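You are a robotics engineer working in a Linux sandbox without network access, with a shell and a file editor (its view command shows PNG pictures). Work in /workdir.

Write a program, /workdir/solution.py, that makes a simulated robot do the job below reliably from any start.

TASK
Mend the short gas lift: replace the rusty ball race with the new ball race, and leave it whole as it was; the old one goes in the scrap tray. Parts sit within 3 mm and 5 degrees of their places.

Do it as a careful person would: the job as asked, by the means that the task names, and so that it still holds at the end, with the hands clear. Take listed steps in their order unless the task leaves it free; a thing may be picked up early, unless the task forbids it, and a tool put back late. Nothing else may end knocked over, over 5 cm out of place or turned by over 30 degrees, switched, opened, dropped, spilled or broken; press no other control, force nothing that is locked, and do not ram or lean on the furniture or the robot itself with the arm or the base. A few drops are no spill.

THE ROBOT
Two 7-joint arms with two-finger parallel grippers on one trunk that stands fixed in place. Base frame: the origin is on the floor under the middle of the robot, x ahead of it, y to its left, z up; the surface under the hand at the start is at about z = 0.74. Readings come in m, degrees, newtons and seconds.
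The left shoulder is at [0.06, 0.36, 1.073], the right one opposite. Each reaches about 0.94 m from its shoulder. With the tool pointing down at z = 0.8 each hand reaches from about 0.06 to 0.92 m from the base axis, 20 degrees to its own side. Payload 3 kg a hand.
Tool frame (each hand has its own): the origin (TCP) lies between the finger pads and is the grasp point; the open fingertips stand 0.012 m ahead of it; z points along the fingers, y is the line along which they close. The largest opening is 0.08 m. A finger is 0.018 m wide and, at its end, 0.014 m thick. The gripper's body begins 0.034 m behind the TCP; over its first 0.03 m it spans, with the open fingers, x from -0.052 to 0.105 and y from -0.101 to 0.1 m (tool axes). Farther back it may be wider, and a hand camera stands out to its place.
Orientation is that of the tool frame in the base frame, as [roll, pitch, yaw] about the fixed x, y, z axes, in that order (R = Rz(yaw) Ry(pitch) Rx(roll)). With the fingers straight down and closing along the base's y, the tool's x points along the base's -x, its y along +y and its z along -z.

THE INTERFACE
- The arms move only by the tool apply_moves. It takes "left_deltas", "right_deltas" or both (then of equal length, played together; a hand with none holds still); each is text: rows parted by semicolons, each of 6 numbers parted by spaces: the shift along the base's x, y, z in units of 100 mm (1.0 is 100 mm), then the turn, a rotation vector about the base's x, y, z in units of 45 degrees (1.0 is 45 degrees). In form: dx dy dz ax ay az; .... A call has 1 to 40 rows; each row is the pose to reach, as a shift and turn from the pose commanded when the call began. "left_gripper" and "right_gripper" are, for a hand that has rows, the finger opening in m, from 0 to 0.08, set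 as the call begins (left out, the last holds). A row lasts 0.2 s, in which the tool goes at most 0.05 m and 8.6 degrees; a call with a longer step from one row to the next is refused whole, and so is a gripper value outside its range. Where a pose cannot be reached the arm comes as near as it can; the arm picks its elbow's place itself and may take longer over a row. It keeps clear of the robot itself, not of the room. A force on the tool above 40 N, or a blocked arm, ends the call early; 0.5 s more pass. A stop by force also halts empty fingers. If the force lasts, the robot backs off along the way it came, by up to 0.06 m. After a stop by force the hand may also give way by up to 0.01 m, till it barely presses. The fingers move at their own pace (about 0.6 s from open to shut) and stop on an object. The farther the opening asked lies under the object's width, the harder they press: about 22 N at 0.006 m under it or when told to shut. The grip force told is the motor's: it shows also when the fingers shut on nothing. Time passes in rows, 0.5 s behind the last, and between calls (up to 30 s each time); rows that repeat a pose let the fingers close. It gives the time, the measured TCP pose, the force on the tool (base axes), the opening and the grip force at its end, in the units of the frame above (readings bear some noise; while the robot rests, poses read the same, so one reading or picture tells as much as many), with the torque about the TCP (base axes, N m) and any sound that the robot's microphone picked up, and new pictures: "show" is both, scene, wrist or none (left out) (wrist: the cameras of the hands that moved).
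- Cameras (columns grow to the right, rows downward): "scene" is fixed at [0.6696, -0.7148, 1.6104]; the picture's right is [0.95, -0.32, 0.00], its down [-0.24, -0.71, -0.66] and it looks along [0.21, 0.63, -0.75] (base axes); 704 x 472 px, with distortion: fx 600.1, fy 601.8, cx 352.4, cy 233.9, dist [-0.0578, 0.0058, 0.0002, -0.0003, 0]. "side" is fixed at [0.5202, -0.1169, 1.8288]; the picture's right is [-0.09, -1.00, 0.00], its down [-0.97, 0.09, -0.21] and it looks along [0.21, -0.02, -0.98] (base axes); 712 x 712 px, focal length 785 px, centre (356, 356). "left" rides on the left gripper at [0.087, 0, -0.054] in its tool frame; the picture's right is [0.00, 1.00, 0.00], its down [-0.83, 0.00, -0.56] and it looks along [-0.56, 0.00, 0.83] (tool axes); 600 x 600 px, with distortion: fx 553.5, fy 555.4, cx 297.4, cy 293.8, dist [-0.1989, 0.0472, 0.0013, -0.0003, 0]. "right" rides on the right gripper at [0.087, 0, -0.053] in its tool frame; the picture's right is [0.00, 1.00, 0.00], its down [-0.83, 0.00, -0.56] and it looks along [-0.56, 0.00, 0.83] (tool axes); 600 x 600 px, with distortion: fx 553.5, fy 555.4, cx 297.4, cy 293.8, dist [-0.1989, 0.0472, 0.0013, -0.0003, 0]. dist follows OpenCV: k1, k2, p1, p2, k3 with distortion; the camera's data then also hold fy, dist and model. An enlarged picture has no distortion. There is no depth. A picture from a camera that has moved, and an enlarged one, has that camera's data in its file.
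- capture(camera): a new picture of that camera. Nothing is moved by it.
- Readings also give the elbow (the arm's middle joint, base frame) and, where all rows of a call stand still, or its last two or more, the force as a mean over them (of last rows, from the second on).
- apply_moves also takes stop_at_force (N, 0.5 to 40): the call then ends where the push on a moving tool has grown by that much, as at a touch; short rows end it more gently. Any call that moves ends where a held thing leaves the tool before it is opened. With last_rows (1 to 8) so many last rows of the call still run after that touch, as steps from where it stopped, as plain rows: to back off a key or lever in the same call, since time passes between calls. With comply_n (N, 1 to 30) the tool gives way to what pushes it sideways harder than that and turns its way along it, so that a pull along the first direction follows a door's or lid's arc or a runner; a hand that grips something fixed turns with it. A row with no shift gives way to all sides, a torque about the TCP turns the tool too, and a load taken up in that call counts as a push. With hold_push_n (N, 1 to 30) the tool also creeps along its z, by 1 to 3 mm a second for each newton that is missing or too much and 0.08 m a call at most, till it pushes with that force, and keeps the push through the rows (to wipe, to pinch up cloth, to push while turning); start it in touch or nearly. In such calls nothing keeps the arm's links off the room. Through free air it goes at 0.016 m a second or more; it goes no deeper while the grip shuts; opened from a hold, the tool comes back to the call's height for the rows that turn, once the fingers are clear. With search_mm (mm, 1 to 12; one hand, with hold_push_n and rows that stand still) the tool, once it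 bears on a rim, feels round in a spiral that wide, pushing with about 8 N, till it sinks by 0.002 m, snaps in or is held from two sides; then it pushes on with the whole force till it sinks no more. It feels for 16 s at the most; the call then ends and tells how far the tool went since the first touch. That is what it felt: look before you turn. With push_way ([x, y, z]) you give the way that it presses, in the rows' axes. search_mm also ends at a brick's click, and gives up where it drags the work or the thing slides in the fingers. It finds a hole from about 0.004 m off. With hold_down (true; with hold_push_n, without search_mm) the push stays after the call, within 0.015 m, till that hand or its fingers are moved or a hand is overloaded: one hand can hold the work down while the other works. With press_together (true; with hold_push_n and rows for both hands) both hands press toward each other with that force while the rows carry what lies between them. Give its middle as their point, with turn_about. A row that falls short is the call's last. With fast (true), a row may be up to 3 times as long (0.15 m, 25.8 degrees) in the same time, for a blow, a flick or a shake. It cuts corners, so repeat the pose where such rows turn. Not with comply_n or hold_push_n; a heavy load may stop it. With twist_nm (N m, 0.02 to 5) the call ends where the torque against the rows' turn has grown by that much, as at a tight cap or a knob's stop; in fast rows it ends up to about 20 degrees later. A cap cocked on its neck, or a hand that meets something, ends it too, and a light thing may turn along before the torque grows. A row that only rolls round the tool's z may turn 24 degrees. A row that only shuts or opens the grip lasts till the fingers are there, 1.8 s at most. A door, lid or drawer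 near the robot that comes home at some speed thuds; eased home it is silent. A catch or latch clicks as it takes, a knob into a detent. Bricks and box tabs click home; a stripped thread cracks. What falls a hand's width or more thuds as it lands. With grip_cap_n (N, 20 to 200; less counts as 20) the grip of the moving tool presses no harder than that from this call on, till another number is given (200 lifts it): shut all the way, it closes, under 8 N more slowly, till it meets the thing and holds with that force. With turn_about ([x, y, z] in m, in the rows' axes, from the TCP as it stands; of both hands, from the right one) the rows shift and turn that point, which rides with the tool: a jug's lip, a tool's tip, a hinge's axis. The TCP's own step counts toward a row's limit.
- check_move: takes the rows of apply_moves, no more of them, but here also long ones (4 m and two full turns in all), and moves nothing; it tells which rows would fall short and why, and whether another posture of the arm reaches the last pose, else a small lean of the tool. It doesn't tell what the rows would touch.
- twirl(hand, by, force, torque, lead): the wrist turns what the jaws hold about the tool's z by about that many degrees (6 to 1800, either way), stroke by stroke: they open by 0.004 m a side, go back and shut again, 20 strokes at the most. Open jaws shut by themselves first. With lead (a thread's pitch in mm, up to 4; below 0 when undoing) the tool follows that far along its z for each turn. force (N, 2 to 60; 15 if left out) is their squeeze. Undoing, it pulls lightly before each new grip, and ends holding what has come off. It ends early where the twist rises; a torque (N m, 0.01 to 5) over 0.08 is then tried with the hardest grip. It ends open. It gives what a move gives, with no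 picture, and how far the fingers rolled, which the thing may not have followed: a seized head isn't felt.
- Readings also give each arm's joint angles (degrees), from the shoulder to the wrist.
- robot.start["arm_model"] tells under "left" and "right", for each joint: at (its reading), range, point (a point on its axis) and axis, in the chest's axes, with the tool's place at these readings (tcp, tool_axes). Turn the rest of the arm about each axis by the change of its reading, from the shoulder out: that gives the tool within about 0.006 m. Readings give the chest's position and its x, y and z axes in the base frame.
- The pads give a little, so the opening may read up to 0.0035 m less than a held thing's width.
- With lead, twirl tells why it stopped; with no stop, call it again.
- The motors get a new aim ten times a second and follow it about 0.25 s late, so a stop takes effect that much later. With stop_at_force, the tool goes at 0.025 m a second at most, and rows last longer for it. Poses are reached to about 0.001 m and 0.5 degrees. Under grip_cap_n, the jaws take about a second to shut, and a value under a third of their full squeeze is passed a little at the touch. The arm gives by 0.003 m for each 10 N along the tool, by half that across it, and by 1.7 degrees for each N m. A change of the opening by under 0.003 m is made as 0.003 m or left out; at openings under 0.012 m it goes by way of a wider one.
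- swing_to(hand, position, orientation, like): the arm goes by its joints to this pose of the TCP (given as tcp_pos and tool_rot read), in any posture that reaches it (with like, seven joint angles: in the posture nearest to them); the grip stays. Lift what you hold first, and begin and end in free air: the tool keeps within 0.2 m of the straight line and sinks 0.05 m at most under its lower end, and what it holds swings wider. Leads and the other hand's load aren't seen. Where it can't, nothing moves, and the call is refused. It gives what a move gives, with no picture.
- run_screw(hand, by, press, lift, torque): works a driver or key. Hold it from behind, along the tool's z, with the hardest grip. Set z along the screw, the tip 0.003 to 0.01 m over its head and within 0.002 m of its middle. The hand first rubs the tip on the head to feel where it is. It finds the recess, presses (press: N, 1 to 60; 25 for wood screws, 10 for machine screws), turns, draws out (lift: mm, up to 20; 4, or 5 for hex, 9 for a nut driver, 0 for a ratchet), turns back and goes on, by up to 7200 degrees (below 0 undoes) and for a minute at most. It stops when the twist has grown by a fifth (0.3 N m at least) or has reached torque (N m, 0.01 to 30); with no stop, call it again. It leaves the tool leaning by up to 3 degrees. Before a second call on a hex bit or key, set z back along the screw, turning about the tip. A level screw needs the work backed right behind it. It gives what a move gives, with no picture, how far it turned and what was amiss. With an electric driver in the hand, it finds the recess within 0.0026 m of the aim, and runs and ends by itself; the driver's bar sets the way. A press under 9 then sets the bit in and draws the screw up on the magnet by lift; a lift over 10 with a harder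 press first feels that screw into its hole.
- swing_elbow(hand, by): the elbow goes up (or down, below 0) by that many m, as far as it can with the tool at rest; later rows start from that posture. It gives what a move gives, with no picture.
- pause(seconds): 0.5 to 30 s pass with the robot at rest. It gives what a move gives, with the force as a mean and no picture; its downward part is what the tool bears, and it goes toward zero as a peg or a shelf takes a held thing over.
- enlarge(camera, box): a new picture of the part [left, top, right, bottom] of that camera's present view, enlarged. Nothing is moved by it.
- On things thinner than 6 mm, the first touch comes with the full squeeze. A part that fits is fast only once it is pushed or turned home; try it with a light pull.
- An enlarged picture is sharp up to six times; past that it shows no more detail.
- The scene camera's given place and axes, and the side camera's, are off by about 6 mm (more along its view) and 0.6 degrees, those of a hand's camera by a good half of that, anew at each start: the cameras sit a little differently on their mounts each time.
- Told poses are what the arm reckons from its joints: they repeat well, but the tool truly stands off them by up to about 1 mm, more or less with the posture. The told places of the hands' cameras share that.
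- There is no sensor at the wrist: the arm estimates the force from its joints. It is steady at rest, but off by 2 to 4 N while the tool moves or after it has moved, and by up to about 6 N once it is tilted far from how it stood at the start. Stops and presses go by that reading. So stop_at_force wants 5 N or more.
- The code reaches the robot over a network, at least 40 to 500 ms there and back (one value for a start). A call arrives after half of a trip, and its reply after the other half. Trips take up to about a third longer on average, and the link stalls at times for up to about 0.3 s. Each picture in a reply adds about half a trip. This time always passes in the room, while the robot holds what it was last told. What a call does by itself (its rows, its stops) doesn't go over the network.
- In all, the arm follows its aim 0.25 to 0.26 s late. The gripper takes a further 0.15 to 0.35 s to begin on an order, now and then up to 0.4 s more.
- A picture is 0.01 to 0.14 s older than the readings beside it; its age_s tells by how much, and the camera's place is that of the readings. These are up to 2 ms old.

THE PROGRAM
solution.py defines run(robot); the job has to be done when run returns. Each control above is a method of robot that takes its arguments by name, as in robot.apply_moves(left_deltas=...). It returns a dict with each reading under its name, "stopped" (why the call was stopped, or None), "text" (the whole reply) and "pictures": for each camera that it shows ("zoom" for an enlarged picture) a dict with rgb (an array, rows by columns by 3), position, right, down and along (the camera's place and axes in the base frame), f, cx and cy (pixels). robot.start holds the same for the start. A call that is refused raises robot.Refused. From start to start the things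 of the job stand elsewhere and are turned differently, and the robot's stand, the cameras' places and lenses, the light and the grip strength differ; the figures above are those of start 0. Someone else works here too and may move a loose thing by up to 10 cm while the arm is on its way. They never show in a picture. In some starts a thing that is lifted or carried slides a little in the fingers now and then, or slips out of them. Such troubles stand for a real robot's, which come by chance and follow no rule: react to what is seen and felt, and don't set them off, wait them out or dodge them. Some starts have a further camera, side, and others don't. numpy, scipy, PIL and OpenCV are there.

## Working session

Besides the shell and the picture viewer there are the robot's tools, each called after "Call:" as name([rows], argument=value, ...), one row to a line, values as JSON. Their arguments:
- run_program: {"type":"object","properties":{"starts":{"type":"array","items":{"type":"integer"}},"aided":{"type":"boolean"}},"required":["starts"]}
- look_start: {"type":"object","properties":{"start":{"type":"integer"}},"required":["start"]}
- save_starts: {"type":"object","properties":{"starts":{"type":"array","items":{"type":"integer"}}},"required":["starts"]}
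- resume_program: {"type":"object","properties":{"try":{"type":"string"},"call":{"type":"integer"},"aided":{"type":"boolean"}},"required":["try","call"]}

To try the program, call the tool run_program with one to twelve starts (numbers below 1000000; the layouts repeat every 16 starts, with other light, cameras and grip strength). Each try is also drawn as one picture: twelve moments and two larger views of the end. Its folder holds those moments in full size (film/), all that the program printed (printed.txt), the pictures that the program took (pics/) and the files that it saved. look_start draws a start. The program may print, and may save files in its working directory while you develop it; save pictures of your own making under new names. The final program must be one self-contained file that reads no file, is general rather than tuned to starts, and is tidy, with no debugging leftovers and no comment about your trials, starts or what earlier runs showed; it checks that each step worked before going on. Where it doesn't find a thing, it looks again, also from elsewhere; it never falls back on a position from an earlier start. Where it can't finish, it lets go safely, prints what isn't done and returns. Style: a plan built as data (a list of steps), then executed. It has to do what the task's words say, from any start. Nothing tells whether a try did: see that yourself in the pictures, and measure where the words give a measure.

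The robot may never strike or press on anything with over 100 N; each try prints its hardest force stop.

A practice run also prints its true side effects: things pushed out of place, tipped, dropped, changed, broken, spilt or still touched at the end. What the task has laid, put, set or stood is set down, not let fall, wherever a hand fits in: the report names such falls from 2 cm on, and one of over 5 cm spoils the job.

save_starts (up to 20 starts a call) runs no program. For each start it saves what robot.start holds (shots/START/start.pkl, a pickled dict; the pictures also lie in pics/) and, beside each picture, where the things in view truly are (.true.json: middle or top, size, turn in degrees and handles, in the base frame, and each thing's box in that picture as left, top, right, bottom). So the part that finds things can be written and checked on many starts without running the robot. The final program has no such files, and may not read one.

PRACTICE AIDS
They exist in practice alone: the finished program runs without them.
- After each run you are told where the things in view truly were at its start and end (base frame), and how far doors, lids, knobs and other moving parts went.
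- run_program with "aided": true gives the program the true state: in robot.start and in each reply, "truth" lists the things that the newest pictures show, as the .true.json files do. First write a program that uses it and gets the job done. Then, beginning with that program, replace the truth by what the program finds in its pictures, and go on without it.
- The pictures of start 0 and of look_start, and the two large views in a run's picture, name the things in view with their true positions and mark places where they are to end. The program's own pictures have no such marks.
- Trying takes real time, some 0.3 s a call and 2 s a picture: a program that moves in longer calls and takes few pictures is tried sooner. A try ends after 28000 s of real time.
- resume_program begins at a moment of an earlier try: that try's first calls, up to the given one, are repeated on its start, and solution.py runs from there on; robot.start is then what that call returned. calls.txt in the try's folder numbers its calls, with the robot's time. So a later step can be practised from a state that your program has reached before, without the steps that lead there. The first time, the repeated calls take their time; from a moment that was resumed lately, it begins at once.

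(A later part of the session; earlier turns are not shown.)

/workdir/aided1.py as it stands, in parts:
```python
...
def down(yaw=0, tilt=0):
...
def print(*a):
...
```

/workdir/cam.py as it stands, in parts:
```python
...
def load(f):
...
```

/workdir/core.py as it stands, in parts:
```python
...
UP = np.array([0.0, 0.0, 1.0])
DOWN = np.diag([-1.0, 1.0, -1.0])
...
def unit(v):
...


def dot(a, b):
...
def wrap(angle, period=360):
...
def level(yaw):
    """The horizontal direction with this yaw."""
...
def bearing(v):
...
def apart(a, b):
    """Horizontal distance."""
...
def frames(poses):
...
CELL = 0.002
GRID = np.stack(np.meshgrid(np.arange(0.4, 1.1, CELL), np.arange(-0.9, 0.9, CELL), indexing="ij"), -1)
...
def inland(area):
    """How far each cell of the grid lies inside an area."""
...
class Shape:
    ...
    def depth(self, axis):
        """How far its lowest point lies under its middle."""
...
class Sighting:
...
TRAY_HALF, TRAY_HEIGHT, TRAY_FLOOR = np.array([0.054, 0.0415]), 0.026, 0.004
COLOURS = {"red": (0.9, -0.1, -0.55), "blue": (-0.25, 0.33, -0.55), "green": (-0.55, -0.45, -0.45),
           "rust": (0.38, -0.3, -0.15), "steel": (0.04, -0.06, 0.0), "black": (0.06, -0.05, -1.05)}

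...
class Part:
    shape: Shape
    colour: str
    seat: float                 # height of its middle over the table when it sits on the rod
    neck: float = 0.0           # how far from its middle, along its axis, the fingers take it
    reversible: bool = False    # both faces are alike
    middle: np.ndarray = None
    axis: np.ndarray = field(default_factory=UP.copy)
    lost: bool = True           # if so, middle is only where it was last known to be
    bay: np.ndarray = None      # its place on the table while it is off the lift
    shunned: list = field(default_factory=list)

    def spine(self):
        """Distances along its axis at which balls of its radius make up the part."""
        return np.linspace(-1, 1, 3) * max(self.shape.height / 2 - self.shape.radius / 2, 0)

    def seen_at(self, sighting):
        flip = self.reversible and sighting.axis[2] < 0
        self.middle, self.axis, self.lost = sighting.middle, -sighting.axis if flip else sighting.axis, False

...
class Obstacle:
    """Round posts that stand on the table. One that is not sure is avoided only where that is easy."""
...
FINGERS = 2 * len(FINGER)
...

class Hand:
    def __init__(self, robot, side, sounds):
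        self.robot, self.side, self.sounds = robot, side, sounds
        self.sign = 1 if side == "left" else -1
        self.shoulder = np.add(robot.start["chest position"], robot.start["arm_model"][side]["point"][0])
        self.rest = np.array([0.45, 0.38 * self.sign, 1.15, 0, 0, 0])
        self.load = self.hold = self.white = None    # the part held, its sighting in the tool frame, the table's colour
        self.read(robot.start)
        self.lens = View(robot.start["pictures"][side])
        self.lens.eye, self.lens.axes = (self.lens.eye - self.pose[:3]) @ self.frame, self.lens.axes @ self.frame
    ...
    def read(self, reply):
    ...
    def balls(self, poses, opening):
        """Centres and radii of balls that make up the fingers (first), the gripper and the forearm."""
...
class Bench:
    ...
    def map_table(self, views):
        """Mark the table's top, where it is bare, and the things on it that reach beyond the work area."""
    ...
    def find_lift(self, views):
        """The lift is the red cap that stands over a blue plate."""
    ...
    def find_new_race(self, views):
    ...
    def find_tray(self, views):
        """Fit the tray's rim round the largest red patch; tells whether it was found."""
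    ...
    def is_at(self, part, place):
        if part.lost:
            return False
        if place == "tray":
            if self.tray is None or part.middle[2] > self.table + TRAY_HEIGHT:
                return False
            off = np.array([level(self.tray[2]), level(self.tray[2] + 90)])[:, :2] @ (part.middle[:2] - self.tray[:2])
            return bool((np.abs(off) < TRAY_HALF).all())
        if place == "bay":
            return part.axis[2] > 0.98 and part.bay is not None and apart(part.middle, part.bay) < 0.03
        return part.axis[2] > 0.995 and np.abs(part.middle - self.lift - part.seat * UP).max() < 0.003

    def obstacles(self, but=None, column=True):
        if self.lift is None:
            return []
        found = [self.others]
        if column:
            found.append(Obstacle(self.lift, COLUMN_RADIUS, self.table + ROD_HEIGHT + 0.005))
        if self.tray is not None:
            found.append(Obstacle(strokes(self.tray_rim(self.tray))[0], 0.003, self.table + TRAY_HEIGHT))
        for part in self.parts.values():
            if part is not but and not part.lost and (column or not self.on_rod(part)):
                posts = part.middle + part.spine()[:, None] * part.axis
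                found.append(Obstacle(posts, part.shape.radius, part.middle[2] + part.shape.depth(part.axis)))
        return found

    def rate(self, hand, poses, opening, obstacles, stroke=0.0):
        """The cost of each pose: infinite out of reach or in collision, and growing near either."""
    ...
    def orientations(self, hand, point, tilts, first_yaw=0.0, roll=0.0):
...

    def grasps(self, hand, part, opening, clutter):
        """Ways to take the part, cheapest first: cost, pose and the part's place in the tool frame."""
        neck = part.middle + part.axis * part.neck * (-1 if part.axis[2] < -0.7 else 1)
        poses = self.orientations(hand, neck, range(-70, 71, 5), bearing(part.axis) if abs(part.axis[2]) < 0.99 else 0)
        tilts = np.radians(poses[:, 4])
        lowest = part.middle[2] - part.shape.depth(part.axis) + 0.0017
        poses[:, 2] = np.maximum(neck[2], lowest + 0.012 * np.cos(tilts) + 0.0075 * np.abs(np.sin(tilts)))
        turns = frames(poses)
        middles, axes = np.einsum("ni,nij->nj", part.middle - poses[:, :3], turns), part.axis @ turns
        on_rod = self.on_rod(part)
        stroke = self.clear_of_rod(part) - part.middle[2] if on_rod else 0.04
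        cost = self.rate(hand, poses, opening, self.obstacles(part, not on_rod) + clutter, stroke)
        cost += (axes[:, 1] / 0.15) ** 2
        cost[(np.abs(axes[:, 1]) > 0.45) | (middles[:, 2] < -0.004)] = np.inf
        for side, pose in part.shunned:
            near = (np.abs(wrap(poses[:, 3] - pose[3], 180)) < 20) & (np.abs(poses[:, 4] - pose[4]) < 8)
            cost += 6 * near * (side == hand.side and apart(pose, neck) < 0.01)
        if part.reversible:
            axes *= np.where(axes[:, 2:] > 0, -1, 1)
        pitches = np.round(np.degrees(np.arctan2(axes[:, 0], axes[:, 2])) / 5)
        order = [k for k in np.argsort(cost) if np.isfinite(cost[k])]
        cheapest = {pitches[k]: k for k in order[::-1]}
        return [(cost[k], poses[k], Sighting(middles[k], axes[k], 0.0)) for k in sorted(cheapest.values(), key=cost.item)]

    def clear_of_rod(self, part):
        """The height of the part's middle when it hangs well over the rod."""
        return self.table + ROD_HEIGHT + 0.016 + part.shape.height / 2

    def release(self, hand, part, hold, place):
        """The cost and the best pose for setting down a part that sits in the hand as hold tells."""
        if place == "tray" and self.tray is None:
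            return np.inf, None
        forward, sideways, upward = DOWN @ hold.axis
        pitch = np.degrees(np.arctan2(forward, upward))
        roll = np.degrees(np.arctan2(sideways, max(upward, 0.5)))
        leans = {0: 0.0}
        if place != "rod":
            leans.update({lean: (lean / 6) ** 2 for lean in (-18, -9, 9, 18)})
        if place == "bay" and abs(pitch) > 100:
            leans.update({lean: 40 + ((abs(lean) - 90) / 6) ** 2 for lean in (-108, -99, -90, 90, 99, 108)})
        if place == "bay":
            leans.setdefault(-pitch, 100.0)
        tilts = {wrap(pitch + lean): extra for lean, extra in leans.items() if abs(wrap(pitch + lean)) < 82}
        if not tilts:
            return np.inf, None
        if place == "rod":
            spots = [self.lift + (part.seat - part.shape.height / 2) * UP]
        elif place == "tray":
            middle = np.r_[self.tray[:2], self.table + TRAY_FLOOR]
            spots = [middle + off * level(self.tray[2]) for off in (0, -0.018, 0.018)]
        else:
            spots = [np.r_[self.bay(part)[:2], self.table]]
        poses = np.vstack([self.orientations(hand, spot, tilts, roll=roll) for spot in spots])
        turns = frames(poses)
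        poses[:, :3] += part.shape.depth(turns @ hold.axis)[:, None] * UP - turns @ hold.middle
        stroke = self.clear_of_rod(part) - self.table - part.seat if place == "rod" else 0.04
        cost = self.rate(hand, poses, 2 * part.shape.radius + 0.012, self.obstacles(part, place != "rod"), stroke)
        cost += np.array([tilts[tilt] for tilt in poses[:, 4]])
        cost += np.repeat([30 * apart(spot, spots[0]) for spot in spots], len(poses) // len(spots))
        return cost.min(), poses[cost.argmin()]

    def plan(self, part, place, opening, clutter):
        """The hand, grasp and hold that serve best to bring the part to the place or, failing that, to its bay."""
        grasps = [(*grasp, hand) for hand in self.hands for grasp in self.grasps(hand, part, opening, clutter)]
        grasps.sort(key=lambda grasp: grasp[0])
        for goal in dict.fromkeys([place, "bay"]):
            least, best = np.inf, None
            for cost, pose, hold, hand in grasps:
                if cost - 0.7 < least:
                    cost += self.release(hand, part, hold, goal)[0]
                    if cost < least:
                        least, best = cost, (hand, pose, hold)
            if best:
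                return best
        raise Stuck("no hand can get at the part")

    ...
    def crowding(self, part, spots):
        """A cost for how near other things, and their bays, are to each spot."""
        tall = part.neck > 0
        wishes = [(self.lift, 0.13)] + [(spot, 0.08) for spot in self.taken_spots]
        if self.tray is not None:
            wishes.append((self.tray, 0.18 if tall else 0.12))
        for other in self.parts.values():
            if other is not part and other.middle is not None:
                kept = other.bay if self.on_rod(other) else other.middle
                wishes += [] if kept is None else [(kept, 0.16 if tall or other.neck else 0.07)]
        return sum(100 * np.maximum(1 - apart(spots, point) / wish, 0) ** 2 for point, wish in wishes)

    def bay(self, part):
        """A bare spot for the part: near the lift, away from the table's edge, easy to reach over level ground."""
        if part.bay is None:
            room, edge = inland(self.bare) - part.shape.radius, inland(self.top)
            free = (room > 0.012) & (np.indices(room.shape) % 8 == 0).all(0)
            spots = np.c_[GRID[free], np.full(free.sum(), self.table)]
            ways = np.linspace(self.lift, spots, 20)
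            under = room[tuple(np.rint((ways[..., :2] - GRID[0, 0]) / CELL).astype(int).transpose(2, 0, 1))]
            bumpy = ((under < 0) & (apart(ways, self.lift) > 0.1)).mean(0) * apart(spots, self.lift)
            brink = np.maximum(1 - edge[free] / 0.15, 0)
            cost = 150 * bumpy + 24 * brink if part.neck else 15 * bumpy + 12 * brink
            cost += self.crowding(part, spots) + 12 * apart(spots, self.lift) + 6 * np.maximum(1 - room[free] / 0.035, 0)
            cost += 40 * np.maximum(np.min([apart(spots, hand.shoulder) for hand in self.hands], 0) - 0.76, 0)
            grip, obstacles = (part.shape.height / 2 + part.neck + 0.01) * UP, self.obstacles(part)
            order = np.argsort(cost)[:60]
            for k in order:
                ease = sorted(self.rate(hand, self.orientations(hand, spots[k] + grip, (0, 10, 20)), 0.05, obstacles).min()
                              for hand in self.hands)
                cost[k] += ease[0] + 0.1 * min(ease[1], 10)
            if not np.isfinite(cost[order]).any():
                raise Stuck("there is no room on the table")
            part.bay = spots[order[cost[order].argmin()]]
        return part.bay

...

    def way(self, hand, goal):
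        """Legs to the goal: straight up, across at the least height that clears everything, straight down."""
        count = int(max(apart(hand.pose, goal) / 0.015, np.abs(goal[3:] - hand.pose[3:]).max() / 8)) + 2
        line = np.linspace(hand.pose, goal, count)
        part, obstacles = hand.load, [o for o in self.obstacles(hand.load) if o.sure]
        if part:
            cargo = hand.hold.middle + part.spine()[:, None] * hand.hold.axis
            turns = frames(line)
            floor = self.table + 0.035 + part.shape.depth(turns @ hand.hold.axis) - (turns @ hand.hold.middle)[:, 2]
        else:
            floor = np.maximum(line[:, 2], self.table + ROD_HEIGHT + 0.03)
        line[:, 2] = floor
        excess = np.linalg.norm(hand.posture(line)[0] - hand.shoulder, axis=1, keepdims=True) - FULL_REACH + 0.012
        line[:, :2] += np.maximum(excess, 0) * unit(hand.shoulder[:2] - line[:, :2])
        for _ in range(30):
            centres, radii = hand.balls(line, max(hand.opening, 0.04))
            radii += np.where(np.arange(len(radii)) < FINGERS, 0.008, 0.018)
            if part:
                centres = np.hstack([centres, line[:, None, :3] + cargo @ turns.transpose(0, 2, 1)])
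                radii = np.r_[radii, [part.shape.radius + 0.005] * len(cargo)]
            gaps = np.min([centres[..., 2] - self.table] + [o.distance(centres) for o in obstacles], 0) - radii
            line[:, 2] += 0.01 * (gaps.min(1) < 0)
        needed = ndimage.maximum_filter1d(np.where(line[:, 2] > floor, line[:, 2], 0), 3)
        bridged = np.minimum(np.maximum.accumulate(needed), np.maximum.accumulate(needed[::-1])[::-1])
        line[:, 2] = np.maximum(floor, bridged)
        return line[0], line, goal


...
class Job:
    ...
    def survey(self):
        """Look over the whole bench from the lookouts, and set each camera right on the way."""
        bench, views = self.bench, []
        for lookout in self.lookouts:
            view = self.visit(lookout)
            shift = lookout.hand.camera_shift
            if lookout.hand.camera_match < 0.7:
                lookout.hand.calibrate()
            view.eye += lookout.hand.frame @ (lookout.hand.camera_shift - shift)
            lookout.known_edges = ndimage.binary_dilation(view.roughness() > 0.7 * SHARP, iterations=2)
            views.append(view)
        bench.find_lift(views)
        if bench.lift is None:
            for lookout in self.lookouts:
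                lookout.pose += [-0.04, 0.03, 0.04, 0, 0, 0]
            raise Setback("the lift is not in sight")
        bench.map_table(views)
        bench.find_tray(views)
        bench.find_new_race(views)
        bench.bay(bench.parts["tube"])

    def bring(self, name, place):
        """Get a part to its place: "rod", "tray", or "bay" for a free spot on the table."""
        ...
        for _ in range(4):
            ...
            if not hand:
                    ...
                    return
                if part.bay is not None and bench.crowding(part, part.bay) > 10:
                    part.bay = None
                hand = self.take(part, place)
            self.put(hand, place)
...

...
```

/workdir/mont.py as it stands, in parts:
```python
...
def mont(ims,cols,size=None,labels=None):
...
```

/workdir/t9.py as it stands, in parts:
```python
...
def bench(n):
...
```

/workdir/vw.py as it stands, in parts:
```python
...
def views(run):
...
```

View /workdir/v/c.png

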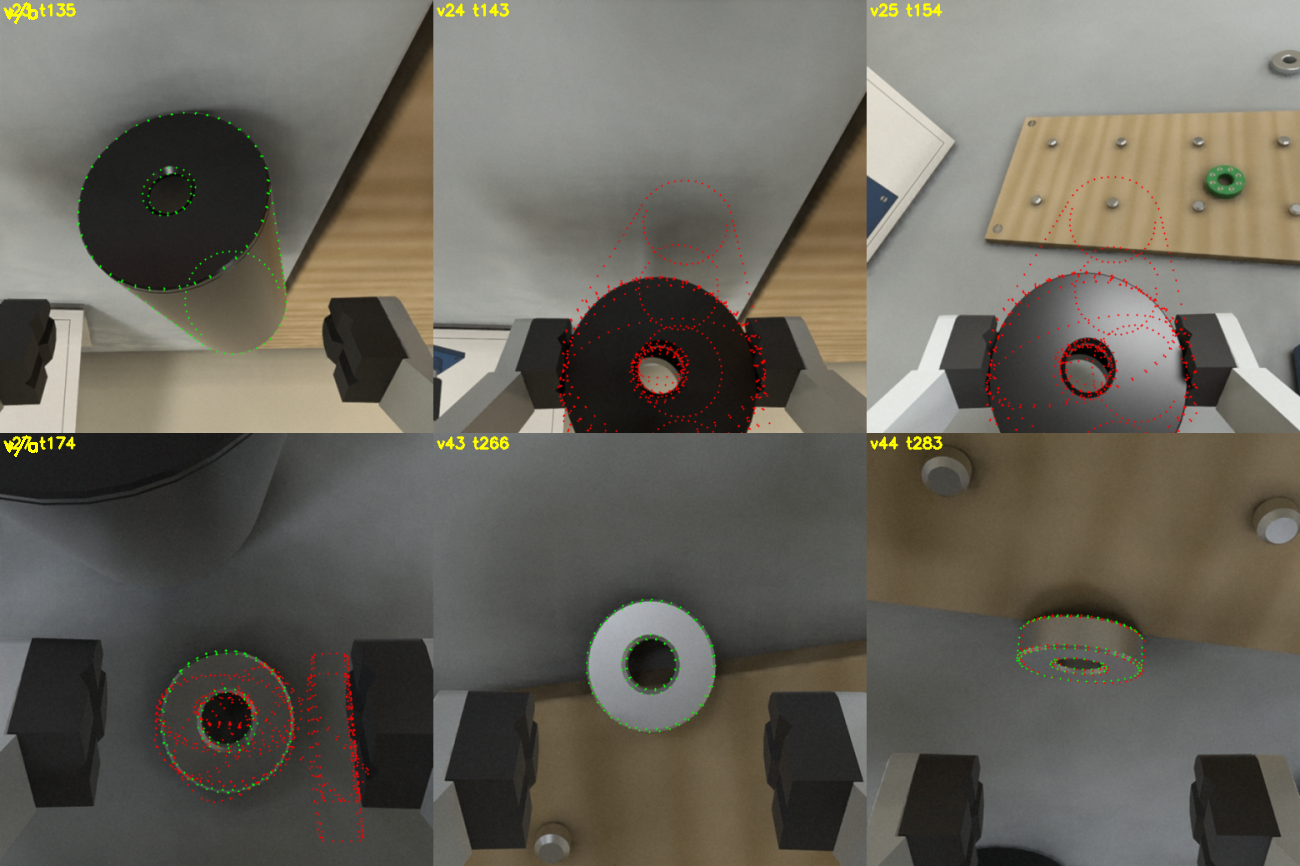

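```bash
cd /workdir && cp core.py core_v2.py && python3 - <<'EOF'
s=open('core.py').read()
def rep(a,b,n=1):
    global s
    assert s.count(a)==n,(s.count(a),a)
    s=s.replace(a,b)
def between(a,b,new):
    global s
    i=s.index(a); j=s.index(b,i); s=s[:i]+new+s[j:]
rep('"steel": (0.04, -0.06, 0.0), "black": (0.06, -0.05, -1.05)}','"steel": (0.04, -0.06, -0.3), "black": (0.05, -0.05, -1.2)}')
rep('''    bay: np.ndarray = None      # its place on the table while it is off the lift
    shunned: list = field(default_factory=list)
''','''    bays: list = None           # good places on the table for it, the best first
    shunned: list = field(default_factory=list)
    sure = True

    def distance(self, points):
        """From the part, or from the space under it."""
        off = np.maximum(points - self.middle, [-np.inf, -np.inf, 0])
        along = dot(off, self.axis)
        beside = np.linalg.norm(off - along * self.axis, axis=-1) - self.shape.radius
        return np.hypot(np.maximum(np.abs(along[..., 0]) - self.shape.height / 2, 0), np.maximum(beside, 0))
''')
rep('''        for part in self.parts.values():
            if part is not but and not part.lost and (column or not self.on_rod(part)):
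                posts = part.middle + part.spine()[:, None] * part.axis
                found.append(Obstacle(posts, part.shape.radius, part.middle[2] + part.shape.depth(part.axis)))
        return found
''','''        return found + [part for part in self.parts.values()
                        if part is not but and not part.lost and (column or not self.on_rod(part))]
''')
rep('''            return part.axis[2] > 0.98 and part.bay is not None and apart(part.middle, part.bay) < 0.03
''','''            return (part.axis[2] > 0.99 or not part.neck) and self.crowding(part, part.middle) < 25
''')
rep('''class Hand:
''','''def fingertip_depth(poses):
    """How far the lowest corner of the fingertips lies under the TCP."""
    tilts = np.radians(poses[..., 4])
    return 0.012 * np.cos(tilts) + 0.0075 * np.abs(np.sin(tilts))


class Hand:
''')
between('    def grasps(self','    def clear_of_rod','''    def grasps(self, hand, part, opening, clutter):
        """Ways to take the part, cheapest first: cost, pose and the part's place in the tool frame."""
        if part.neck and abs(part.axis[2]) < 0.7:
            return [grasp for neck in (part.neck, 0.0, -part.neck) for grasp in self.grasps_at(hand, part, neck, opening, clutter)]
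        return self.grasps_at(hand, part, part.neck * np.sign(part.axis[2]), opening, clutter)

    def grasps_at(self, hand, part, neck, opening, clutter):
        spot = part.middle + neck * part.axis
        poses = self.orientations(hand, spot, range(-70, 71, 5), bearing(part.axis) if abs(part.axis[2]) < 0.99 else 0)
        poses[:, 2] = np.maximum(spot[2], part.middle[2] - part.shape.depth(part.axis) + 0.0017 + fingertip_depth(poses))
        turns = frames(poses)
        spots, axes = np.einsum("ni,nij->nj", spot - poses[:, :3], turns), part.axis @ turns
        on_rod = self.on_rod(part)
        stroke = self.clear_of_rod(part) - part.middle[2] if on_rod else 0.04
        cost = self.rate(hand, poses, opening, self.obstacles(part, not on_rod) + clutter, stroke)
        cost += (axes[:, 1] / 0.15) ** 2
        centres, radii = hand.balls(poses, opening)
        cost[(np.abs(axes[:, 1]) > 0.55) | ((part.distance(centres) - radii)[:, FINGERS:].min(1) < 0.003)] = np.inf
        for side, pose in part.shunned:
            near = (np.abs(wrap(poses[:, 3] - pose[3], 180)) < 20) & (np.abs(poses[:, 4] - pose[4]) < 8)
            cost += 6 * near * (side == hand.side and apart(pose, spot) < 0.01)
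        axes = unit(axes * [1, 0, 1])    # the pads turn the part square to them
        middles = spots - neck * axes
        if part.reversible:
            axes *= np.where(axes[:, 2:] > 0, -1, 1)
        pitches = np.round(np.degrees(np.arctan2(axes[:, 0], axes[:, 2])) / 5)
        cheapest = {pitches[k]: k for k in np.argsort(-cost) if np.isfinite(cost[k])}
        return [(cost[k], poses[k], Sighting(middles[k], axes[k], 0.0)) for k in cheapest.values()]

''')
between('    def release(self','    def plan(self','''    def release(self, hand, part, hold, place):
        """The cost and the best pose for setting down a part that sits in the hand as hold tells.

        In a bay, a part that the hand cannot turn upright may be laid on its side, or left upside down."""
        forward, sideways, upward = DOWN @ hold.axis
        pitch = np.degrees(np.arctan2(forward, upward))
        roll = np.clip(np.degrees(np.arctan2(sideways, max(upward, 0.5))), -8, 8)
        rests = {0: 0, 90: 40, -90: 40, 180: 0 if part.reversible else 80} if place == "bay" else {0: 0}
        tilts = {wrap(pitch + rest + lean): extra + (lean / 6) ** 2 for rest, extra in rests.items()
                 for lean in ((0,) if place == "rod" else (-18, -9, 0, 9, 18)) if abs(wrap(pitch + rest + lean)) < 82}
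        if not tilts or (place == "tray" and self.tray is None):
            return np.inf, None
        if place == "rod":
            spots = [self.lift + (part.seat - part.shape.height / 2) * UP]
        elif place == "tray":
            spots = [np.r_[self.tray[:2], self.table + TRAY_FLOOR] + off * level(self.tray[2]) for off in (0, -0.018, 0.018)]
        else:
            spots = [np.r_[bay[:2], self.table] for bay in part.bays]
        stroke = self.clear_of_rod(part) - self.table - part.seat if place == "rod" else 0.04
        least, best = np.inf, None
        for rank, spot in enumerate(spots):
            penalty = rank * (3 if place == "bay" else 0.5)
            if penalty - 0.7 > least:
                break
            poses = self.orientations(hand, spot, tilts, roll=roll)
            turns = frames(poses)
            poses[:, :3] += part.shape.depth(turns @ hold.axis)[:, None] * UP - turns @ hold.middle
            if place != "rod":
                poses[:, 2] = np.maximum(poses[:, 2], spot[2] + fingertip_depth(poses))
            cost = self.rate(hand, poses, 2 * part.shape.radius + 0.012, self.obstacles(part, place != "rod"), stroke)
            cost += penalty + np.array([tilts[tilt] for tilt in poses[:, 4]])
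            if cost.min() < least:
                least, best = cost.min(), poses[cost.argmin()]
        return least, best

''')
rep('''                kept = other.bay if self.on_rod(other) else other.middle
                wishes += [] if kept is None else [(kept, 0.16 if tall or other.neck else 0.07)]
''','''                kept = (other.bays or [])[:1] if self.on_rod(other) else [other.middle]
                wishes += [(point, 0.16 if tall or other.neck else 0.07) for point in kept]
''')
between('    def bay(self','    def way(self','''    def choose_bays(self, part):
        """Bare spots for the part: near the lift, away from the table's edge, easy to reach over level ground."""
        room, edge = inland(self.bare) - part.shape.radius, inland(self.top)
        free = (room > 0.012) & (np.indices(room.shape) % 8 == 0).all(0)
        spots = np.c_[GRID[free], np.full(free.sum(), self.table)]
        ways = np.linspace(self.lift, spots, 20)
        under = room[tuple(np.rint((ways[..., :2] - GRID[0, 0]) / CELL).astype(int).transpose(2, 0, 1))]
        bumpy = ((under < 0) & (apart(ways, self.lift) > 0.1)).mean(0) * apart(spots, self.lift)
        brink = np.maximum(1 - edge[free] / 0.15, 0)
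        cost = 150 * bumpy + 24 * brink if part.neck else 15 * bumpy + 12 * brink
        cost += self.crowding(part, spots) + 12 * apart(spots, self.lift) + 6 * np.maximum(1 - room[free] / 0.035, 0)
        cost += 40 * np.maximum(np.min([apart(spots, hand.shoulder) for hand in self.hands], 0) - 0.76, 0)
        grip, obstacles = (part.shape.height / 2 + part.neck + 0.01) * UP, self.obstacles(part)
        rated, part.bays = np.zeros(len(spots), bool), []
        while len(part.bays) < 5 and np.isfinite(cost).any():
            k = cost.argmin()
            if rated[k]:
                part.bays.append(spots[k])
                cost[apart(spots, spots[k]) < 0.1] = np.inf
            else:
                poses = [self.orientations(hand, spots[k] + grip, (0, 10, 20)) for hand in self.hands]
                ease = sorted(self.rate(hand, some, 0.05, obstacles).min() for hand, some in zip(self.hands, poses))
                cost[k] += ease[0] + 0.1 * min(ease[1], 10)
                rated[k] = True

''')
rep('''        bench.bay(bench.parts["tube"])''','''        bench.choose_bays(bench.parts["tube"])''')
rep('''                if part.bay is not None and bench.crowding(part, part.bay) > 10:
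                    part.bay = None
''','''                bench.choose_bays(part)
''')
open('core.py','w').write(s)
EOF
cat > t13.py <<'EOF'
# offline: coverage of recovery grasps over the table
from vw import *
import glob,sys,time
class R: pass
def mk(run):
    n=int(run.split('start')[1])%16
    V=[v for v in views(run) if v.dist.any()][:8]
    r=R(); r.start=pickle.load(open(f'shots/{n}/start.pkl','rb')); job=Job(r); b=job.bench
    b.find_lift(V); b.map_table(V); b.find_tray(V); b.find_new_race(V); b.choose_bays(b.parts['tube'])
    for k in ('cap','top washer','tube','upper washer'):
        p=b.parts[k]; b.choose_bays(p); p.middle=p.bays[0]+UP*p.shape.height/2
    return job,b
if __name__=='__main__':
  ims=[];lab=[]
  rng=np.random.default_rng(0)
  for run in sys.argv[1:]:
    job,b=mk(run)
    for name,state in (('tube','lie'),('cap','lie'),('cap','down'),('upper washer','lie'),('upper washer','up')):
        p=b.parts[name]; keep=p.middle,p.axis; t=time.time()
        im=np.dstack([b.bare*60+b.top*40]*3).astype(np.uint8); px=lambda q:(int((q[1]+.9)/CELL),int((q[0]-.4)/CELL))
        cnt={}
        for k in range(70):
            xy=b.lift[:2]+rng.normal(size=2)*[.13,.17]*(0.4 if k<15 else 1)+[.04,0]*np.array(k>=15)
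            a={'lie':level(rng.uniform(0,360)),'down':-UP,'up':UP}[state]
            on_plate=np.abs(xy-b.lift[:2]).max()<.055
            p.middle=np.r_[xy,b.table+p.shape.depth(a)+.012*on_plate]; p.axis=a
            if xy[0]<b.lift[0]-.085 or xy[0]>.95 or abs(xy[1])>.7: continue
            if p.distance(b.lift+UP*.02)<.02 or any(o.distance(p.middle)<p.shape.radius for o in b.obstacles(p)[2:]): continue
            b.choose_bays(p)
            try:
                h,g,hold=b.plan(p,'rod',2*p.shape.radius+(.018 if p.neck else .011),[])
                if np.isfinite(b.release(h,p,hold,'rod')[0]): res='rod'
                else:
                    c,q=b.release(h,p,hold,'bay'); az=(frames(q)@hold.axis)[2]; az=abs(az) if p.reversible else az
                    res='up' if az>.7 else 'lie' if az>-.7 else 'down'
            except Stuck: res='X'
            cnt[res]=cnt.get(res,0)+1
            col={'rod':(0,255,0),'up':(255,255,0),'lie':(0,255,255),'down':(255,0,255),'X':(0,0,255)}[res]
            cv2.circle(im,px(p.middle),3,col,-1); cv2.line(im,px(p.middle),px(p.middle+a*.03),col,1)
        p.middle,p.axis=keep; print(run,name,state,cnt,'%.0fs'%(time.time()-t),flush=True)
        c=px(b.lift)[0]; ims.append(im[70:300,c-190:c+190]); lab.append(name+' '+state)
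  cv2.imwrite('v/a.png',mont(ims,5,None,lab))
EOF
timeout 570 python3 t13.py 010_start2
```

```text
010_start2 tube lie {'rod': 38, 'lie': 2, 'up': 1, 'X': 2} 23s
010_start2 cap lie {'lie': 8, 'rod': 31, 'X': 13} 18s
010_start2 cap down {'lie': 47, 'X': 6, 'down': 1} 48s
010_start2 upper washer lie {'rod': 38, 'X': 13} 20s
010_start2 upper washer up {'rod': 45, 'X': 4} 18s
```

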